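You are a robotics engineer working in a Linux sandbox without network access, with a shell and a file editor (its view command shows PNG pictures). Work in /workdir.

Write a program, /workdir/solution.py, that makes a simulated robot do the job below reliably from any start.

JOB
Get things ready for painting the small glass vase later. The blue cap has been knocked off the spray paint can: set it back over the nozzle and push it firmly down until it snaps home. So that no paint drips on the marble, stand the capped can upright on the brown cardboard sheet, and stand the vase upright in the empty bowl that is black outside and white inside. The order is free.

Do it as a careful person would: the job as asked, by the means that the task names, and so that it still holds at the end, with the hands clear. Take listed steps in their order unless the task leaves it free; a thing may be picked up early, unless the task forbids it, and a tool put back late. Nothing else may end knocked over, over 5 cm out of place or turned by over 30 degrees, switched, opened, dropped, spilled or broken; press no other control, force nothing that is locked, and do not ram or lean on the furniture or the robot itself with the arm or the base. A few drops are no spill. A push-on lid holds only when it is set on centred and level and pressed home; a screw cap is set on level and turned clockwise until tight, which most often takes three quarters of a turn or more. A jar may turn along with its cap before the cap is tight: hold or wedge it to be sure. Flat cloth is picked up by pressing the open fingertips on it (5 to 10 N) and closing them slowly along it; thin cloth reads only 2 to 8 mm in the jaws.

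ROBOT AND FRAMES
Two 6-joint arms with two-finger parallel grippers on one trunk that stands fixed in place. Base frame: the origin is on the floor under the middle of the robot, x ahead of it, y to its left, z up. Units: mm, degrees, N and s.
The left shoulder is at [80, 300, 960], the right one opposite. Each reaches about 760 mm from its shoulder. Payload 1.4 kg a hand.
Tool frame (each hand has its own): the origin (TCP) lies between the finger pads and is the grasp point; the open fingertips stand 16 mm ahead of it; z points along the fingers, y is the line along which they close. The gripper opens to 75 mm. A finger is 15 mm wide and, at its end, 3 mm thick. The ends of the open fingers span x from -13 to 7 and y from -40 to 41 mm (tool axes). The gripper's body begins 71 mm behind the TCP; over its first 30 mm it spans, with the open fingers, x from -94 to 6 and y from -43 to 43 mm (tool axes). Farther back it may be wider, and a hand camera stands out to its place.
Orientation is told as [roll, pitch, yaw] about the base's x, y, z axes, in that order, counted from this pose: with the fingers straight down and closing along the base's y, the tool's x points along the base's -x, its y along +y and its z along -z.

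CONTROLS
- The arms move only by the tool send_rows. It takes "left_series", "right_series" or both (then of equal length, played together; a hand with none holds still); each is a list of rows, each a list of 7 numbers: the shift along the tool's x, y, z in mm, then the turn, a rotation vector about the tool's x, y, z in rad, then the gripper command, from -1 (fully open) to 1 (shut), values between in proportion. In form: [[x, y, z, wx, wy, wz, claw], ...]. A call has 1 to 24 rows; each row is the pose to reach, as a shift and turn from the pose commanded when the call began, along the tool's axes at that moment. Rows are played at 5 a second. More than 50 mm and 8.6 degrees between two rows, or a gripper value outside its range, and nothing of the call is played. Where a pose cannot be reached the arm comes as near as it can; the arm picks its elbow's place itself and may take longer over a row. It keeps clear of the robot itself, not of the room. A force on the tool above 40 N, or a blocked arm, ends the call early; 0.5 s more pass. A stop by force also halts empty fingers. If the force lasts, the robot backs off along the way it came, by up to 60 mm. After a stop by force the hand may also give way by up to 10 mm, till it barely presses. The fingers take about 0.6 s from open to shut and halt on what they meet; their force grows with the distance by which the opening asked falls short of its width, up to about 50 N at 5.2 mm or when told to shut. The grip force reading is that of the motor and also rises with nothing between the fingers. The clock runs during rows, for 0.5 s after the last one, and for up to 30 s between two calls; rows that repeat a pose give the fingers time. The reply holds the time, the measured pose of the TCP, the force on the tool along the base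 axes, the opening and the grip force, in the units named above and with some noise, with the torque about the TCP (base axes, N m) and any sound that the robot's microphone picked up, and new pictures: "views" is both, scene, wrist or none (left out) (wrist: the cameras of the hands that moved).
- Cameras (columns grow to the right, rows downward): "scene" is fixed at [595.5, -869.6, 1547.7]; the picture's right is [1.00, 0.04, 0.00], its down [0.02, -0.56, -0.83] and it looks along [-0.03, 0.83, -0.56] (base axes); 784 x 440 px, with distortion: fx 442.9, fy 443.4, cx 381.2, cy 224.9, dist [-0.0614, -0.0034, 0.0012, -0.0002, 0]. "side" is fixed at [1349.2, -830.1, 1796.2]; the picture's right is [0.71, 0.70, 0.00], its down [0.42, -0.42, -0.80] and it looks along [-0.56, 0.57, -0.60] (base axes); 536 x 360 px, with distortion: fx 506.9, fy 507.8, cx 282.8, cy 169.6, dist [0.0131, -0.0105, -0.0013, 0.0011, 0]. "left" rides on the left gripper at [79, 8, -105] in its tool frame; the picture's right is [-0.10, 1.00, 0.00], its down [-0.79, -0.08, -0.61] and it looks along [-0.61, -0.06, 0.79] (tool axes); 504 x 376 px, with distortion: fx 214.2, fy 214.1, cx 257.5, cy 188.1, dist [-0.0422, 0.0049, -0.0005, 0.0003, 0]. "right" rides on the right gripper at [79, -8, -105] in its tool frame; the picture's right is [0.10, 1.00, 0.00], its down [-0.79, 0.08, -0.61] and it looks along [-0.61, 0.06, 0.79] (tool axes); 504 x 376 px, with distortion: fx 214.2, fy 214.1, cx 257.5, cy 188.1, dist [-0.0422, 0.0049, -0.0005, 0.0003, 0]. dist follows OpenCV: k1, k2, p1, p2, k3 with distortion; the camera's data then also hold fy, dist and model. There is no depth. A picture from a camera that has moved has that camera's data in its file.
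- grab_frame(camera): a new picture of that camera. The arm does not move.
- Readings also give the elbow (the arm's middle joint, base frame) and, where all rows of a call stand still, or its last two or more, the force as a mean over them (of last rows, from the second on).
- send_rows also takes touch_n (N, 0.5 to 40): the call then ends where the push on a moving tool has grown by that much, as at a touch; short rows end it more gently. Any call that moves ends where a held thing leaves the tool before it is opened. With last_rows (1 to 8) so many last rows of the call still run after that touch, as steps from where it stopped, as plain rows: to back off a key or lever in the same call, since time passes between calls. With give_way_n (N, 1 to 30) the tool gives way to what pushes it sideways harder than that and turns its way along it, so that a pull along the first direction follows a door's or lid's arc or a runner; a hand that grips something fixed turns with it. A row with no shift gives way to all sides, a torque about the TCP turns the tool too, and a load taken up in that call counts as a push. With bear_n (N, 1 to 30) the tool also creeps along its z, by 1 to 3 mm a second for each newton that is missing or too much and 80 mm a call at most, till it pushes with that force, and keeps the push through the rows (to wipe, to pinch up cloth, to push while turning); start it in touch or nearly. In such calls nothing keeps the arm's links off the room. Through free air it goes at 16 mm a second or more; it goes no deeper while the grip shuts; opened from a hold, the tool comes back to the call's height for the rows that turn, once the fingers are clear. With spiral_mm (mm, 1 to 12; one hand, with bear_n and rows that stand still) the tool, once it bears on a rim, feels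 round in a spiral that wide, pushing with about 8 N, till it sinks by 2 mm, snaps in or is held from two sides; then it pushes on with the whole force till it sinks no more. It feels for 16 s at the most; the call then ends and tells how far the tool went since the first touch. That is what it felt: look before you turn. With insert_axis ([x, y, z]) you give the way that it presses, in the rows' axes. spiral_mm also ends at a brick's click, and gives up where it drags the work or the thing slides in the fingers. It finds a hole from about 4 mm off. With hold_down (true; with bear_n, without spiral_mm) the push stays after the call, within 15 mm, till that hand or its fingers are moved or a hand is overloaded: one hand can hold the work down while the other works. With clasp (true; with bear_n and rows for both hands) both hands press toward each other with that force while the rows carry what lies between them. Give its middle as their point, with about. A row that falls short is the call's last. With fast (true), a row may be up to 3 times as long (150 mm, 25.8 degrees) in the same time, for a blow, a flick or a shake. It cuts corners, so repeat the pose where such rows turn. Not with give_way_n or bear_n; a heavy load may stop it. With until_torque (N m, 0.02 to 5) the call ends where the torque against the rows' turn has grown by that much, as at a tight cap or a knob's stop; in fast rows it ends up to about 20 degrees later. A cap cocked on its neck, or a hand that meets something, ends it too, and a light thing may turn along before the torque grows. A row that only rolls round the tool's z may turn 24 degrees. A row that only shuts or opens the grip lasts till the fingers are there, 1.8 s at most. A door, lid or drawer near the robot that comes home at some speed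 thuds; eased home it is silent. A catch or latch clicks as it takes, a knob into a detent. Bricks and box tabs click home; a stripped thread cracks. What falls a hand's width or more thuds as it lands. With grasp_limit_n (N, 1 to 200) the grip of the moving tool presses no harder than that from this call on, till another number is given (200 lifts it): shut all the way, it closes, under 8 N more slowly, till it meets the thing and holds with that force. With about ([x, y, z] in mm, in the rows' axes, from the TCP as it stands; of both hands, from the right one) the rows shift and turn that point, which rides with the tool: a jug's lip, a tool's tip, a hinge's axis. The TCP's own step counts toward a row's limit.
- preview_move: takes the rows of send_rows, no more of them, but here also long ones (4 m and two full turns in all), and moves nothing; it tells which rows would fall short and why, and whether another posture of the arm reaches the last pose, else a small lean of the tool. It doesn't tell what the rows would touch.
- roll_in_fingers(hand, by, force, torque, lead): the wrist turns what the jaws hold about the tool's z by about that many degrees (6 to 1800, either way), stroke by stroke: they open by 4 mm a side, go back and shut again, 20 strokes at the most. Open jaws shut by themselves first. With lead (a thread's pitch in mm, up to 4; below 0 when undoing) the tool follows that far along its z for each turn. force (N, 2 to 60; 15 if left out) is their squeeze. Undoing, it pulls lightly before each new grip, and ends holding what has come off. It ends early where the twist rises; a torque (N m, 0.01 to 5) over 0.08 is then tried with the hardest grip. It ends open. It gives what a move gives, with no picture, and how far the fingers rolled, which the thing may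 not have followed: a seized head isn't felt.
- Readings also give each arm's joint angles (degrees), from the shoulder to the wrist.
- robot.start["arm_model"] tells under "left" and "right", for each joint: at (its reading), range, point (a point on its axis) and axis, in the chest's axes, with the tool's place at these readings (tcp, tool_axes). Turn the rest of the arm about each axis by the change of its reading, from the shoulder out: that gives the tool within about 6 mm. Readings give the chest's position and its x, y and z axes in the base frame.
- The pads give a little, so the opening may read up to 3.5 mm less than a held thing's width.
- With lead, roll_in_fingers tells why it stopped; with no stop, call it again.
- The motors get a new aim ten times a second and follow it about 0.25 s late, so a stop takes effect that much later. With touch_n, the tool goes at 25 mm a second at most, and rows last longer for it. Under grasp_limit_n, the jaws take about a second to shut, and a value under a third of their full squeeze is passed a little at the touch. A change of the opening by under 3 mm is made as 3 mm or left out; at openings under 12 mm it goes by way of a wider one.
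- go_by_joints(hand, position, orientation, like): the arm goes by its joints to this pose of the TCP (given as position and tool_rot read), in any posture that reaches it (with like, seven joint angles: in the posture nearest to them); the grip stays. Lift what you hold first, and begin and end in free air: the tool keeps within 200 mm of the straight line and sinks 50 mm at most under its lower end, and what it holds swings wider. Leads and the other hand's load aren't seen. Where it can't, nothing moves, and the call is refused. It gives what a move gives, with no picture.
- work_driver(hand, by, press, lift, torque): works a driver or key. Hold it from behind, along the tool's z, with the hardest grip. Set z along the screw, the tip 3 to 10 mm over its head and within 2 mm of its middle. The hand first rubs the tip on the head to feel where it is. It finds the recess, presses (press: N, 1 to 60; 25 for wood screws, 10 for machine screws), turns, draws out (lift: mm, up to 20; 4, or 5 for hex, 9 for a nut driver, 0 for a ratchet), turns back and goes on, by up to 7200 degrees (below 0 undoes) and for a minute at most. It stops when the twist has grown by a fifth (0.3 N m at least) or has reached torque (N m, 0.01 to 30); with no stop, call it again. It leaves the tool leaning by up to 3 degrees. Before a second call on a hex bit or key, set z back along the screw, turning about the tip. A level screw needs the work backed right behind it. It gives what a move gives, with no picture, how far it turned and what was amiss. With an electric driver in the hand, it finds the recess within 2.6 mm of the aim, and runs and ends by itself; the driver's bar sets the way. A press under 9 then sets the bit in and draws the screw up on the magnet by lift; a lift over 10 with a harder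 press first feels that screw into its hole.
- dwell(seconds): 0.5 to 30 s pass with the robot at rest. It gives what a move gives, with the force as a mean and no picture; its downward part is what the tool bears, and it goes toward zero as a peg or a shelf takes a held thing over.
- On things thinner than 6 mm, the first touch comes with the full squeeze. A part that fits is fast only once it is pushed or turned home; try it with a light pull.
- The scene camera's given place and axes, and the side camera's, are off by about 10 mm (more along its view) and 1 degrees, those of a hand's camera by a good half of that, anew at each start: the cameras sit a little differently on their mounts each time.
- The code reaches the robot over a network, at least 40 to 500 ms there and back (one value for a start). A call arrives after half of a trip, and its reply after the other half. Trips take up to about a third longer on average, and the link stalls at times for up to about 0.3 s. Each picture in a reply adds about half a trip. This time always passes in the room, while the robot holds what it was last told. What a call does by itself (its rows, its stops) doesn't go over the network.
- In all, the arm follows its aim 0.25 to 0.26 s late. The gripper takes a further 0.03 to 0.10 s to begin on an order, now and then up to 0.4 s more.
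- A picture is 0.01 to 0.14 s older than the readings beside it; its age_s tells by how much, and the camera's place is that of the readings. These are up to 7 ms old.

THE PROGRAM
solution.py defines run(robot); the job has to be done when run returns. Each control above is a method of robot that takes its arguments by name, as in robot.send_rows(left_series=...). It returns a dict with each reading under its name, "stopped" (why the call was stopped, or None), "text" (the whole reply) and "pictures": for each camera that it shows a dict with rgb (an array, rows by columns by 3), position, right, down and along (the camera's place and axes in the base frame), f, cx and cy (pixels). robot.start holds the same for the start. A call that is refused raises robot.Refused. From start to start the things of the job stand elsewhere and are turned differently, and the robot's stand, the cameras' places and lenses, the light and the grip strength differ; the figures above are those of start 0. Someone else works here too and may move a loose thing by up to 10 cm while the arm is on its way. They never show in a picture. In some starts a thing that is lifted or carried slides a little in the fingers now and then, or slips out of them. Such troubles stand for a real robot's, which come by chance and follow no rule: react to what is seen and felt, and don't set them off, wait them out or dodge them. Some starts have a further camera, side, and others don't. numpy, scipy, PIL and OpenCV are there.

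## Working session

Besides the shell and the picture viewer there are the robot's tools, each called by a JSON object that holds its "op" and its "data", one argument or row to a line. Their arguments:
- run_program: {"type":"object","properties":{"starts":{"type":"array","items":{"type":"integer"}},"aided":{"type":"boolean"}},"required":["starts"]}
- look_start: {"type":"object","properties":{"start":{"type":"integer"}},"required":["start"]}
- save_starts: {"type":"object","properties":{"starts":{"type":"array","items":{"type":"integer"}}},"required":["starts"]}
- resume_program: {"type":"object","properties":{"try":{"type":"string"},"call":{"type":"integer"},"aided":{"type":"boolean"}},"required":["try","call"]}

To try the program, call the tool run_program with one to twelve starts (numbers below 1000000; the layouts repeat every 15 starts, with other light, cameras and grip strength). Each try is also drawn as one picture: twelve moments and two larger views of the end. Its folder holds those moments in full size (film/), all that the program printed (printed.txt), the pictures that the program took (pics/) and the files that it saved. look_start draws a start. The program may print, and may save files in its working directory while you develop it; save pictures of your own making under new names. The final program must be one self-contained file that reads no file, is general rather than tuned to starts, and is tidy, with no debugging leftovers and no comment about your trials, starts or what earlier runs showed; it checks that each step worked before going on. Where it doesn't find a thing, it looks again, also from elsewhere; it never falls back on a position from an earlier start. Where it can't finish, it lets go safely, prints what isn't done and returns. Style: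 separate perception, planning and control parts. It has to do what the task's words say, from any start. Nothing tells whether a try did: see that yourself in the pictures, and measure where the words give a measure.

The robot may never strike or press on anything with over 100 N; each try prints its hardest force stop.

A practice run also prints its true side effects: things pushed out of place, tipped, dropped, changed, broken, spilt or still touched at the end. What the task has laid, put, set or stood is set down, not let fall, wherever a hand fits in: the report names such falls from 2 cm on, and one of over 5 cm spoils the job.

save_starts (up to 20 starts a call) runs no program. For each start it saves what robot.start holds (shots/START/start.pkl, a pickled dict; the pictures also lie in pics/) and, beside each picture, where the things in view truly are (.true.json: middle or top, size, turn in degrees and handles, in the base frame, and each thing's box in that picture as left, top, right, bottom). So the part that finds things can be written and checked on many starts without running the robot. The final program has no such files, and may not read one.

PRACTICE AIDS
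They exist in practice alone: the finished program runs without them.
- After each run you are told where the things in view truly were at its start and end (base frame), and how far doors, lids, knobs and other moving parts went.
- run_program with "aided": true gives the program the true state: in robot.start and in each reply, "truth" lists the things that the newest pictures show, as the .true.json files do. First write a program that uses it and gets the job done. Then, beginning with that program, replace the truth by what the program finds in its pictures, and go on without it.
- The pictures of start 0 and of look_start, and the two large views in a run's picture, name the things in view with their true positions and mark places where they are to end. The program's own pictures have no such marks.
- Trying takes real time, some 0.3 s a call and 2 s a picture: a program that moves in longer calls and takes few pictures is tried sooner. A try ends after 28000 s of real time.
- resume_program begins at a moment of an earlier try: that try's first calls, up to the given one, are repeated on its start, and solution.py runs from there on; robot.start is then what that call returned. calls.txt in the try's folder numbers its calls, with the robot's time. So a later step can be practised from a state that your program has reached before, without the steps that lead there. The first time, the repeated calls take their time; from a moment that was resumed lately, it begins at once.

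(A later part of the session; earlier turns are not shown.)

```bash
cd /workdir/dev; ls; wc -l p*_*.py main.py; cat build.sh; cat trace.py
```

```text
V.pkl
__pycache__
a1.png
a1.py
a2.py
a3.py
a4.py
a5.py
a6.py
a7.py
b1.png
b1.py
b2.py
b3.py
b4.py
build.sh
cache
calls.py
dbg.py
f1.py
f2.py
f3.py
g1.py
g2.py
g3.py
g4.py
h1.py
h1x.py
h2.py
h3.py
kin.py
layouts.pkl
main.py
o.png
o0.txt
o1.txt
old1
old2
old3
old4
p0_head.py
p1_see.py
p2_cal.py
p2_scene.py
p3_plan.py
p4_ctl.py
p5_job.py
pl.py
plot.py
poses.pkl
r1.py
rec.py
rig.py
rt.py
sheet.py
sl.py
sum.py
sv.py
sv2.py
sv3.py
sv4.py
t1.py
t10.py
t11.py
t12.py
t13.py
t14.py
t2.py
t3.py
t4.py
t5.py
t6.py
t7.py
t8.py
t9.py
tr.sh
trace.py
tv.py
vaseviews.pkl
vis.py
wk.py
x1.py
x2.py
x3.py
x4.py
x5.py
x6.py
x7.py
x8.py
x9.py
y1.py
y2.py
z1.py
z2.py
   191 p0_head.py
   523 p1_see.py
    62 p2_cal.py
   164 p2_scene.py
   323 p3_plan.py
   166 p4_ctl.py
   536 p5_job.py
  1965 main.py
  3930 total
cd /workdir/dev; cat p[0-9]_*.py > main.py
"""Development wrapper: runs main.run with recording and a trace."""
import sys; sys.path.insert(0,'/workdir/dev')
import main as M, pickle, time, numpy as np, functools
np.set_printoptions(precision=1,suppress=True,linewidth=200)
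N={'can':'spray paint can','capped can':'spray paint can','cap':'lid','bowl':'cereal bowl','vase':'bud vase','sheet':'scrap cardboard sheet'}
LOG=open('trace.txt','w'); VIEWS=[]; STATE={}
def log(*a): print(*a,file=LOG,flush=True)
class Rec:
    def __init__(s,robot):
        s.r=robot; s.start=robot.start; s.Refused=robot.Refused; s.n=0; s.t=0; s.truth={}; s.calls=[]; s.upd(robot.start)
    def upd(s,r):
        for t in r.get('truth',[]): s.truth[t['name']]=t
    def __getattr__(s,n):
        f=getattr(s.r,n)
        def g(**k):
            r=f(**k); s.upd(r); s.n+=1; s.t=r.get('time',s.t); s.calls.append((n,k,{a:b for a,b in r.items() if a!='pictures'}))
            if n=='grab_frame': STATE['pic']=r['pictures'][k['camera']]
            ex=[l for l in r['text'].split('\n') if not l.startswith(('time','left_','right_','chest','taken','stops so')) and 'allow a turn' not in l]
            if ex: log('   >>',s.n,s.t,ex); print('>>',s.n,ex)
            return r
        return g
def tr(name):
    t=STATE['rec'].truth.get(N[name])
    return '' if not t or 'centre' not in t else f"T {t['centre'][0]:.0f},{t['centre'][1]:.0f},{t.get('foot_top_z',[0])[0]:.0f} /{t.get('tilt')}"
def wrap(cls,name,after=None,before=None):
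    f=getattr(cls,name)
    @functools.wraps(f)
    def g(*a,**k):
        if before: before(*a,**k)
        r=f(*a,**k)
        if after: after(r,*a,**k)
        return r
    setattr(cls,name,g)
wrap(M.Hand,'release',lambda r,s:log('    released',*[f'{n}: {tr(n)};' for n in ('can','cap','vase')]))
def P(p): return None if p is None else f'{p.p} lean {p.R[:2,2]*57.3}'
def fmt(x): return x.name if isinstance(x,M.Thing) else f'{x.hand} p{x.pitch:.0f} a{x.azimuth:.0f} r{x.roll:.0f} s{x.short:.0f}' if isinstance(x,M.Way) else '' if isinstance(x,(M.View,M.Pose,list,M.Grip,tuple)) else str(np.round(x,1)) if isinstance(x,(np.ndarray,float)) else str(x)[:20]
def sup(r,*a,**k): STATE['sup']=max(STATE.get('sup',0),r.support if r else 0)
def clr(*a,**k): STATE['sup']=0; STATE['riv']=''
wrap(M,'fit_pose',sup)
wrap(M,'match_glass',lambda r,*a,**k:STATE.update(sup=r[1],gl=r[0].p))
wrap(M,'find_glass',lambda r,*a,**k:STATE.update(riv=' rival %.2f %s'%(r[1],Q(r[0]))))
wrap(M,'refine_glass',lambda r,*a,**k:STATE.update(sup=r[1]) if a[-1]==5 else 0)
def Q(p): return p and (f'{p.p}' if not M.is_fallen(p) else f'mid {M.on_axis(p,58)} lean {M.lean(p):.0f} az {M.azimuth_of(p.R[:,2]):.0f}')
wrap(M.Planner,'pinch',lambda r,s,g,p,*a:a or log('    pinch',g.height,'%.1f'%r[0],r[1] and fmt(r[1])))
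wrap(M.Planner,'relaying',lambda r,s,*a:log('    relaying',r and (r.p,M.azimuth_of(r.R[:,2]))))
wrap(M.Planner,'staging',lambda r,s,h,a,low,*k:log('    staging',a.p.round(),r.p.round(),'aside',(r.p-low.p).round()[:2]))
def kept(r,s,c):
    VIEWS.append(dict(n=STATE['rec'].n,camera=c,pic=STATE['pic'],pose=r.pose,read=r.read,mount=s.mounts.get(c),opening=s.link.opening(c) if c in M.HANDS else None,truth={k:STATE['rec'].truth.get(v) for k,v in N.items()},poses={t.name:p for t,p in s.poses.items()},level=s.level))
wrap(M.Scene,'view',kept)
wrap(M.Scene,'sight',lambda r,s,t,v,*a,**k:log(f"    v{len(VIEWS)-1} {v.camera[:2]} sight",t.name,'%.2f'%STATE['sup'],Q(r),tr(t.name),STATE['riv']),clr)
wrap(M.Scene,'vase_in_bowl',lambda r,s,*a:log('    vase_in_bowl',r,STATE['riv'],tr('vase')),clr)
wrap(M.Planner,'route',lambda r,s,h,a,b,t,*k:len(r)>1 and log('    route',t and t.name,a.p.round(),*[p.p.round() for p in r]))
wrap(M.Scene,'in_hand',lambda r,s,t,v,e,*a:log(f"    v{len(VIEWS)-1} in_hand",t.name,'sup %.2f'%STATE['sup'],P(r),r and r.p-e.p,'o',s.link.opening(v.camera),tr(t.name)),clr)
wrap(M.Scene,'search',lambda r,s,t,*a:log('  search',t.name,Q(s.poses.get(t)),tr(t.name),STATE['riv']),clr)
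wrap(M.Scene,'calibrate',lambda r,s,*a:log('  cal',round(s.level,1),{h:s.errors[h] for h in M.HANDS},[(t.name,p.p[:2],tr(t.name)[:22]) for t,p in s.poses.items()]))
wrap(M.Scene,'cap_on_can',lambda r,s,*a:log('    cap_on_can',r,tr('cap')))
wrap(M.Arm,'lift',lambda r,s,*a:log('    lifted w %.1f'%-s.load[1][2],'fr',s.friction*10))
def pushb(s,*a): STATE['z']=s.pose.p
wrap(M.Arm,'push',lambda r,s,p,f:log('    push %.1f'%max(f),s.pose.p-STATE['z']),pushb)
for cls in(M.Job,M.Hand):
    for n in [n for n in vars(cls) if not n.startswith('_') and callable(getattr(cls,n)) and n not in('look','holding_at','check_grip','check_hold','watch','place_of','pose_of','take','hang','way_to','look_about','travel','back_out','release','is_low','look_from','fixed_views','seat','has_snapped','cap_can','level_pitch','forget_load','look_at','has_surveyed','deliver','holding_over','hull','holds','pursue','recover','park','rise','search')]:
        wrap(cls,n,before=lambda s,*a,n=n,cls=cls,**k:log('' if cls is M.Job else '  ',n,getattr(s,'name',''),*map(fmt,a),f"[call {STATE['rec'].n} t {STATE['rec'].t} cpu {time.process_time():.0f}]"))
M.print=lambda *a:(log('PRINT',*a),print(*a))
def run(robot):
    rec=STATE['rec']=Rec(robot)
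    try: M.run(rec)
    finally:
        pickle.dump(dict(views=VIEWS,calls=rec.calls),open('trace.pkl','wb')); log('END',*[f'{n}: {tr(n)};' for n in N if n!='capped can'],'cpu %.0f'%time.process_time())
```

```bash
cd /workdir/dev; cat p5_job.py
```

```text
# ======================================================================================
# The job
# ======================================================================================

MOUNT_POSES = (310, 0, 1220, 72), (310, 20, 1230, 80), (310, -15, 1200, 62)
SURVEY_POSES = (330, 15, 1160, 55), (300, 35, 1170, 43), (250, 8, 1140, 32)
SECOND_LOOK_POSES = (360, 42, 1165, 52), (280, 28, 1150, 31), (330, -15, 1160, 40)
CLOSE_LOOKS = (410, 0), (320, -20), (320, 20)
CARRY_SPEED = 60


class Hand:
    """What one hand can do with its eye on the work: fetch a thing, carry it and set it down."""

    def __init__(self, link, scene, planner, name):
        self.link, self.scene, self.planner, self.name = link, scene, planner, name
        self.arm = Arm(link, name, scene.errors)
        self.thing = self.grip = self.held = None  # what it holds, how, and its pose in the tool frame

    def look(self):
        return self.scene.view(self.name)

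    def rise(self):
        """From wherever it starts, come up in front of the counter and learn the camera's mount."""
        x, y, z = self.arm.pose.p
        self.arm.move(Pose(np.array([min(x, 330), y, max(z, 1010)]), tool_axes(0, 12)))
        self.arm.move(polar(self.name, 250, 0, 1140, 33))
        for pose in MOUNT_POSES:
            self.arm.move(polar(self.name, *pose))
            if self.scene.learn_mount(self.name):
                break

    def look_from(self, poses):
        views = []
        for pose in poses:
            self.arm.move(pose)
            views.append(self.look())
        self.park()
        return views

    def look_at(self, place):
        return self.look_from([overlook(self.name, place)])[0]

    def hull(self):
        return hull_with(self.thing, self.held) if self.thing else HAND_HULL

    def travel(self, goal):
        for pose in self.planner.route(self.name, self.arm.pose, goal, self.thing, self.hull()):
            self.arm.move(pose, CARRY_SPEED if self.thing else 150)

    def is_low(self):
        return self.arm.pose.p[2] < perch(self.name).p[2] - 40

    def back_out(self):
        here = self.arm.pose
        level = here.p[2] > self.scene.level + 88 and lean(here) < 138
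        back, up = (85, 10) if level else (45, 75)
        self.arm.move(Pose(pose_at(Way(self.name, 0, azimuth_of(here.R[:, 2])), here.p, back, up).p, here.R), 70)

    def park(self):
        if self.is_low():
            self.travel(perch(self.name, self.arm.pose.p))
        if np.linalg.norm(self.arm.pose.p - perch(self.name).p) > 15:
            self.arm.move(perch(self.name))

    def watch(self, thing, limit=20, view=None):
        """Look again for a thing that the hand is making for."""
        moved = self.scene.spot(thing, view or self.look())
        if moved is None:
            self.scene.lose(thing)
            raise Setback(f"the {thing.name} is not where it was")
        if moved > limit:
            raise Setback(f"the {thing.name} is {moved:.0f} mm from where it was")

    def take(self, thing, grip, approach):
        """Close in on a thing, looking again at each stop, and grip it.

        `approach` gives the hand's pose for the thing's pose and a stop.
        """
        poses = self.scene.poses
        self.arm.move(perch(self.name, poses[thing].p))
        self.travel(approach(poses[thing], *grip.run_in[0]))
        self.watch(thing, 30)
        for stop in grip.run_in[1:]:
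            move = self.arm.settle if stop[0] < 80 else self.arm.move
            move(approach(poses[thing], *stop), 70)
            self.watch(thing)
        grasp = approach(poses[thing], *grip.run_in[-1])
        if np.linalg.norm(self.arm.pose.p - grasp.p) > 3:
            self.arm.settle(grasp, 40)
        self.arm.grip(SHUT, grip.force)
        self.thing, self.grip, self.held = thing, grip, relative(self.arm.pose, poses[thing])
        self.held = shifted(self.held, on_axis(self.held, grip.height) * [0, -1, 0])
        self.check_grip()

    def fetch(self, thing, way):
        grip = GRIPS[thing]
        self.take(thing, grip, lambda pose, *stop: grasp_pose(way, thing, pose.p, *stop))
        self.held = Pose(self.held.p, self.held.R @ euler("z", way.azimuth))
        self.arm.lift(self.planner.headroom(thing, self.scene.poses[thing].p),
                      on_axis(self.held, 0.4 * thing.height), grip.weight)
        self.check_hold()

    def draw_nearer(self, way, grip, there):
        """Take the fallen vase by its belly and lay it down again with the hand at `there`."""
        self.take(VASE, grip, partial(pinch_pose, way, grip))
        there = Pose(np.r_[there.p[:2], self.arm.pose.p[2]], there.R)
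        self.arm.lift(CARRY_HEIGHT, on_axis(self.held, 0.4 * VASE.height), grip.weight)
        self.travel(shifted(there, CARRY_HEIGHT * UP))
        self.check_grip()
        self.set_down(there)
        self.watch(VASE, 40)
        self.park()

    def stand_up(self, way):
        """Raise the fallen vase by its lip, so lightly that it swings upright, and stand it on the counter."""
        self.take(VASE, BY_LIP, partial(pinch_pose, way, BY_LIP))
        lip = on_axis(self.held, LIP_HEIGHT)
        self.arm.load = lip, -0.7 * UP
        for pose in raising(way, self.arm.pose, compose(self.arm.pose, self.held)):
            self.arm.move(pose, 50)
            self.hang(lip)
        self.arm.lift(self.planner.headroom(VASE, compose(self.arm.pose, self.held).p), lip, GRIPS[VASE].weight)
        self.arm.move(Pose(self.arm.pose.p, tool_axes(way.azimuth, HANGING_PITCH)), 50)
        self.hang(lip)
        self.check_hold()
        self.put_back()

    def hang(self, lip):
        """Take the vase to hang straight down from its lip (tool frame)."""
        here = self.arm.pose
        self.held = relative(here, Pose(here.p + here.R @ lip - LIP_HEIGHT * UP, euler("z", azimuth_of(here.R[:, 2]))))

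    def holds(self):
        low, high = self.grip.openings
        return low < self.link.opening(self.name) < high

    def check_grip(self):
        if not self.holds():
            raise Setback(f"the jaws read {self.link.opening(self.name):.0f} mm, not the {self.thing.name}'s width")

    def check_hold(self):
        """Make sure that the thing is still held and see how it sits now; gives the picture.

        A vase that does not hang straight is let swing upright.
        """
        for loosened in (False, True):
            view = self.look()
            self.check_grip()
            pose = self.scene.in_hand(self.thing, view, compose(self.arm.pose, self.held), self.grip.height)
            if self.thing is not VASE or loosened or pose and lean(pose) < 11:
                break
            self.arm.grip(SHUT, LIGHT_GRIP)
        if pose:
            self.held = relative(self.arm.pose, pose)
        return view

    def holding_at(self, way, place, back=0, up=0):
        """The hand's pose that has the held thing upright behind and above a place."""
        foot, axes = pose_at(way, place, back, up)
        axes = righting(axes @ self.held.R[:, 2]) @ axes
        return Pose(foot - axes @ self.held.p, axes)

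    def level_pitch(self):
        """The hand's pitch at which the held thing is upright."""
        return np.degrees(np.arccos(-self.held.R[2, 2]))

    def way_to(self, place):
        merit, way = self.planner.setting(self.name, self.level_pitch(), self.thing, place)
        if merit < -10:
            raise Setback(f"the hand cannot take the {self.thing.name} to its place as it holds it")
        return way

    def set_down(self, pose, leeway=25):
        """Lower the hand to a pose, and on by up to `leeway` till something bears the thing; then let go."""
        point, force = self.arm.load
        if self.grip in (GRIPS[VASE], BY_LIP):
            self.arm.grip(SHUT, LIGHT_GRIP)
        lowest = pose.p[2] - leeway
        while True:
            self.arm.move(pose, 25)
            before = self.arm.pose.p[2]
            self.arm.push(point, np.linspace(force[2], 1.5, 7)[1:])
            sunk = before - self.arm.pose.p[2]
            if sunk < 6:
                break
            pose = shifted(pose, -sunk * UP)
            if pose.p[2] < lowest:
                raise Setback(f"nothing bears the {self.thing.name}")
        self.arm.push(point, [0])
        left = compose(self.arm.pose, self.held)
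        self.scene.poses[self.thing] = left if self.grip in BY_BELLY else upright(left, 0)
        self.release()
        self.back_out()

    def carry_to(self, place, leeway=25):
        """Take the held thing to a free place and stand it there."""
        way = self.way_to(place)
        self.travel(self.holding_at(way, place, up=CARRY_HEIGHT))
        self.check_hold()
        self.arm.settle(self.holding_at(way, place, up=15), 40, across=3)
        self.set_down(self.holding_at(way, place), leeway)

    def deliver(self, place):
        """Stand the held thing on a free place, see that it stands there and withdraw."""
        thing = self.thing
        self.carry_to(place)
        self.watch(thing)
        self.park()

    def holding_over(self, way, base, back=0, up=0):
        """The hand's pose that has the held thing behind and above its seat on another thing."""
        return self.holding_at(way, self.planner.seat(base), back, up)

    def carry_beside(self, base):
        """Take the held thing, low over the counter, to the side of the thing that it is to go on; gives the way."""
        seat = self.planner.seat(base)
        way = self.way_to(seat)
        low = self.holding_at(way, np.r_[seat[:2], self.scene.level], up=CARRY_HEIGHT)
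        over = self.holding_at(way, seat, up=self.planner.headroom(self.thing, seat))
        self.travel(self.planner.staging(self.name, self.arm.pose, low, over, self.thing, base, self.hull()))
        return way

    def carry_over(self, way, base):
        """Raise the held thing and bring it over its seat on the thing beside it."""
        first, second = descent(self.planner.headroom(self.thing, self.planner.seat(base)))
        over = self.holding_over(way, base, *first)
        self.arm.settle(Pose(np.r_[self.arm.pose.p[:2], over.p[2]], over.R), CARRY_SPEED, across=8)
        for stop in (first, second):
            self.check_hold()
            self.arm.move(self.holding_over(way, base, *stop), CARRY_SPEED)

    def put_back(self):
        """Leave the held thing on the counter nearby."""
        pose = compose(self.arm.pose, self.held)
        if self.grip in BY_BELLY:
            height = on_axis(pose, BELLY_HEIGHT)[2] - BELLY_HEIGHT - self.scene.level
            return self.set_down(shifted(self.arm.pose, -height * UP))
        below = np.r_[pose.p[:2], self.scene.level]
        rise = below[2] + self.planner.headroom(self.thing, below) - pose.p[2]
        self.arm.move(shifted(self.arm.pose, max(0, rise) * UP), 40)
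        self.carry_to(self.planner.resting_place(self.name, self.level_pitch(), self.thing, pose.p), leeway=80)

    def forget_load(self):
        self.thing = self.grip = self.held = None
        self.arm.load = NO_LOAD

    def release(self):
        self.forget_load()
        self.arm.grip(OPEN)

    def recover(self):
        """After a setback: put back what is still held, and come clear with the jaws open."""
        if self.thing:
            self.link.call("dwell", seconds=1)
            if not self.holds():
                self.scene.poses[self.thing] = compose(self.arm.pose, self.held)
                self.scene.lose(self.thing)
                self.forget_load()
        self.arm.take_bearings()
        if self.thing:
            self.put_back()
        elif self.arm.claw != OPEN or self.is_low():
            self.release()
            self.back_out()
        self.park()


class Job:
    """The goals, each worked towards from whatever state the things are in."""

    ATTEMPTS = 12

    def __init__(self, robot):
        self.link = Link(robot)
        self.scene = Scene(self.link)
        self.planner = Planner(self.scene)
        self.hands = {name: Hand(self.link, self.scene, self.planner, name) for name in HANDS}
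        self.can = CAN  # CAPPED once the cap sits on it
        self.stuck = False

    # ---- looking

    def fixed_views(self):
        return [self.scene.view(camera) for camera in self.scene.fixed]

    def look_about(self, poses):
        return [view for name, hand in self.hands.items()
                for view in hand.look_from([polar(name, *pose) for pose in poses])] + self.fixed_views()

    def has_surveyed(self):
        return bool(self.scene.poses)

    def survey(self):
        for hand in self.hands.values():
            hand.rise()
        views = []
        for poses in (SURVEY_POSES, SECOND_LOOK_POSES):
            if len(self.scene.poses) < len(LANDMARKS):
                views += self.look_about(poses)
                self.scene.calibrate(views)
        for thing in (SHEET, VASE):
            self.search(thing, views)

    def look_closely(self, place):
        return [view for name, hand in self.hands.items()
                for view in hand.look_from([overlook(name, place, *where) for where in
                                            CLOSE_LOOKS[:3 if name == nearer_hand(place) else 1]])]

    def search(self, thing, views):
        """Look for a thing in the views; a vase that seems to have fallen is then looked at more closely."""
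        if self.scene.search(thing, views) and is_fallen(self.scene.poses[thing]):
            belly = on_axis(self.scene.poses[thing], BELLY_HEIGHT)
            self.scene.lose(thing)
            self.scene.search(thing, self.look_closely(belly) + self.fixed_views(), 75)

    def pose_of(self, thing):
        """Where a thing is; if that is not known, it is looked for from several sides."""
        for poses in (SURVEY_POSES, SECOND_LOOK_POSES):
            if thing not in self.scene.poses:
                self.search(thing, self.look_about(poses))
        if thing not in self.scene.poses:
            raise Impasse(f"the {thing.name} is nowhere to be seen")
        return self.scene.poses[thing]

    def place_of(self, thing):
        return self.pose_of(thing).p

    def seat(self, base):
        self.pose_of(base)
        return self.planner.seat(base)

    def glance(self, *things):
        """Look from above whether things are still in their places; gives the picture."""
        place = self.place_of(things[0])
        view = self.hands[nearer_hand(place)].look_at(place)
        for thing in things:
            if thing in self.scene.poses and self.scene.spot(thing, view) is None:
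                self.scene.lose(thing)
            self.place_of(thing)
        return view

    def confirm(self, thing, busy):
        """Make sure, with other cameras than that of the busy hand, that a thing has not been moved."""
        place = self.place_of(thing)
        for camera in self.scene.fixed + [name for name in HANDS if name != busy.name]:
            view = self.hands[camera].look_at(place) if camera in HANDS else self.scene.view(camera)
            pose = self.scene.sight(thing, view)
            if pose and gap(pose.p, place) < 18:
                return
            if pose:
                self.scene.poses[thing] = pose
                raise Setback(f"the {thing.name} is {gap(pose.p, place):.0f} mm from where it was")
        raise Setback(f"the {thing.name} is not seen where it was")

    # ---- moving things

    def fetch(self, thing, target):
        """Pick a thing up so that it can go to a target, by way of a stopover if need be; gives the hand."""
        if is_fallen(self.pose_of(thing)):
            self.stand_vase_up()
        way = self.planner.grasp(thing, self.place_of(thing), target)
        if not way:
            way, stopover = self.planner.stopover(thing, self.place_of(thing), target)
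            if not way:
                raise Impasse(f"no hand can take the {thing.name} from where it stands to its place", thing)
            self.hands[way.hand].fetch(thing, way)
            self.hands[way.hand].deliver(stopover)
            return self.fetch(thing, target)
        self.hands[way.hand].fetch(thing, way)
        return self.hands[way.hand]

    def move(self, thing, place):
        self.fetch(thing, place).deliver(place)

    # ---- the cap

    def bring_can_in_reach(self):
        """Have the can where it can be capped, and in the middle of the sheet if that is such a place."""
        can, cap, _ = map(self.place_of, (CAN, CAP, SHEET))
        sheet = self.scene.poses[SHEET]
        spot = self.planner.capping_spot(sheet)
        if spot is not None and gap(spot, can) < 25 and self.planner.can_be_capped(can, 6):
            return
        no_gain = spot is None or off_middle(sheet, can) < 1 or off_middle(sheet, spot) > 0.9
        if no_gain and self.planner.can_be_capped(can, 10) and self.planner.grasp(CAP, cap, self.seat(CAN)):
            return
        if spot is None:
            raise Impasse("there is no place in reach to cap the can")
        self.move(CAN, spot)

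    def put_cap_on(self):
        hand = self.fetch(CAP, self.seat(CAN))
        way = hand.carry_beside(CAN)
        hand.watch(CAN, 25, hand.check_hold())
        hand.carry_over(way, CAN)
        for up in (26, 14, 6):
            self.scene.spot(CAN, hand.check_hold(), 12)
            hand.arm.settle(hand.holding_over(way, CAN, up=up), 40, across=1.2 if up < 20 else 3)
        self.scene.spot(CAN, hand.check_hold(), 12)
        hand.set_down(hand.holding_over(way, CAN))
        if not self.scene.cap_on_can(hand.look()):
            raise Setback("the cap does not sit level on the can")

    def press_cap(self):
        def top():
            return self.place_of(CAPPED) + CAPPED.height * UP

        way = self.planner.press(top())
        if not way:
            raise Impasse("no hand can press on the cap")
        hand = self.hands[way.hand]
        hand.travel(press_pose(way, top(), 70, 20))
        hand.arm.grip(0.5)
        hand.watch(CAPPED)
        hand.arm.settle(press_pose(way, top(), up=12), 60, across=2)
        hand.watch(CAPPED)
        for force in range(24, HARDEST_PRESS + 1, 4):
            hand.arm.settle(press_pose(way, top(), up=5), 20, across=1.5)
            hand.arm.move(press_pose(way, top(), up=-1), 15)
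            hand.arm.press(FINGERTIP, force)
            if self.has_snapped():
                break
        hand.arm.move(press_pose(way, top(), up=20), 40)
        hand.back_out()
        hand.arm.grip(OPEN)
        hand.watch(CAPPED)
        hand.park()
        if not self.has_snapped():
            self.scene.part_cap()
            self.can = CAN
            raise Setback("the cap did not snap home")

    def has_snapped(self):
        return any("snap" in sound for sound in self.link.heard)

    def cap_can(self):
        if self.can is CAN:
            if CAP in self.scene.poses or not self.scene.cap_on_can(self.glance(CAN)):
                self.bring_can_in_reach()
                self.put_cap_on()
            self.scene.join_cap()
            self.can = CAPPED
        self.press_cap()

    # ---- the can

    def can_is_on_sheet(self):
        self.glance(SHEET, self.can)
        return off_middle(self.scene.poses[SHEET], self.place_of(self.can)) < 1

    def stand_can_on_sheet(self):
        self.move(self.can, self.seat(SHEET))

    # ---- the vase

    def vase_is_in_bowl(self):
        view = self.glance(BOWL)
        if VASE in self.scene.poses and gap(self.place_of(VASE), self.place_of(BOWL)) > BOWL.radius:
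            return False
        self.scene.lose(VASE)
        return self.scene.vase_in_bowl([view] + self.fixed_views())

    def draw_vase_nearer(self, merit):
        """Lay the fallen vase where its lip can be taken with a better merit, if there is a way."""
        for grip in BY_BELLY:
            _, way = self.planner.pinch(grip, self.pose_of(VASE))
            there = way and self.planner.relaying(way, grip, self.pose_of(VASE), max(0, merit + 1.5))
            if there:
                return self.hands[way.hand].draw_nearer(way, grip, there)

    def stand_vase_up(self):
        """Raise the fallen vase; where its lip is hard to reach, it is first drawn nearer."""
        merit, way = self.planner.pinch(BY_LIP, self.pose_of(VASE))
        if merit < 4:
            self.draw_vase_nearer(merit)
            merit, way = self.planner.pinch(BY_LIP, self.pose_of(VASE))
        if not way:
            raise Impasse("the vase lies where no hand can take its lip", VASE)
        hand = self.hands[way.hand]
        hand.stand_up(way)
        hand.watch(VASE, 30)
        hand.park()

    def stand_vase_in_bowl(self):
        hand = self.fetch(VASE, self.seat(BOWL))
        way = hand.carry_beside(BOWL)
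        self.confirm(BOWL, hand)
        hand.carry_over(way, BOWL)
        self.confirm(BOWL, hand)
        hand.arm.settle(hand.holding_over(way, BOWL, up=18), 50, across=2)
        hand.set_down(hand.holding_over(way, BOWL))
        hand.park()

    # ---- seeing it through

    def recover(self):
        """Have both hands empty and clear of everything; tells whether they are."""
        for _ in range(5):
            try:
                for hand in self.hands.values():
                    hand.recover()
                return True
            except Setback as setback:
                print("Setback while clearing:", setback)
        return False

    def pursue(self, is_reached, work):
        """Work till a goal is seen to be reached, anew after each setback; tells whether it is."""
        attempts = self.ATTEMPTS
        while attempts >= 0 and not self.stuck:
            try:
                if is_reached():
                    return True
                if attempts:
                    work()
            except Setback as setback:
                print("Setback:", setback)
                if isinstance(setback, Impasse):
                    attempts -= 4
                    self.scene.lose(setback.thing)
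                self.stuck = not self.recover()
            attempts -= 1
        return False


def run(robot):
    job = Job(robot)
    goals = {"the cap is not snapped onto the can": (job.has_snapped, job.cap_can),
             "the can does not stand on the sheet": (job.can_is_on_sheet, job.stand_can_on_sheet),
             "the vase does not stand in the bowl": (job.vase_is_in_bowl, job.stand_vase_in_bowl)}
    undone = list(goals)
    if job.pursue(job.has_surveyed, job.survey):
        reached = [lack for lack, goal in goals.items() if job.pursue(*goal)]
        undone = [lack for lack, goal in goals.items() if lack not in reached or not job.pursue(*goal)]
    print("Not done: " + "; ".join(undone) if undone else "Done.")
```

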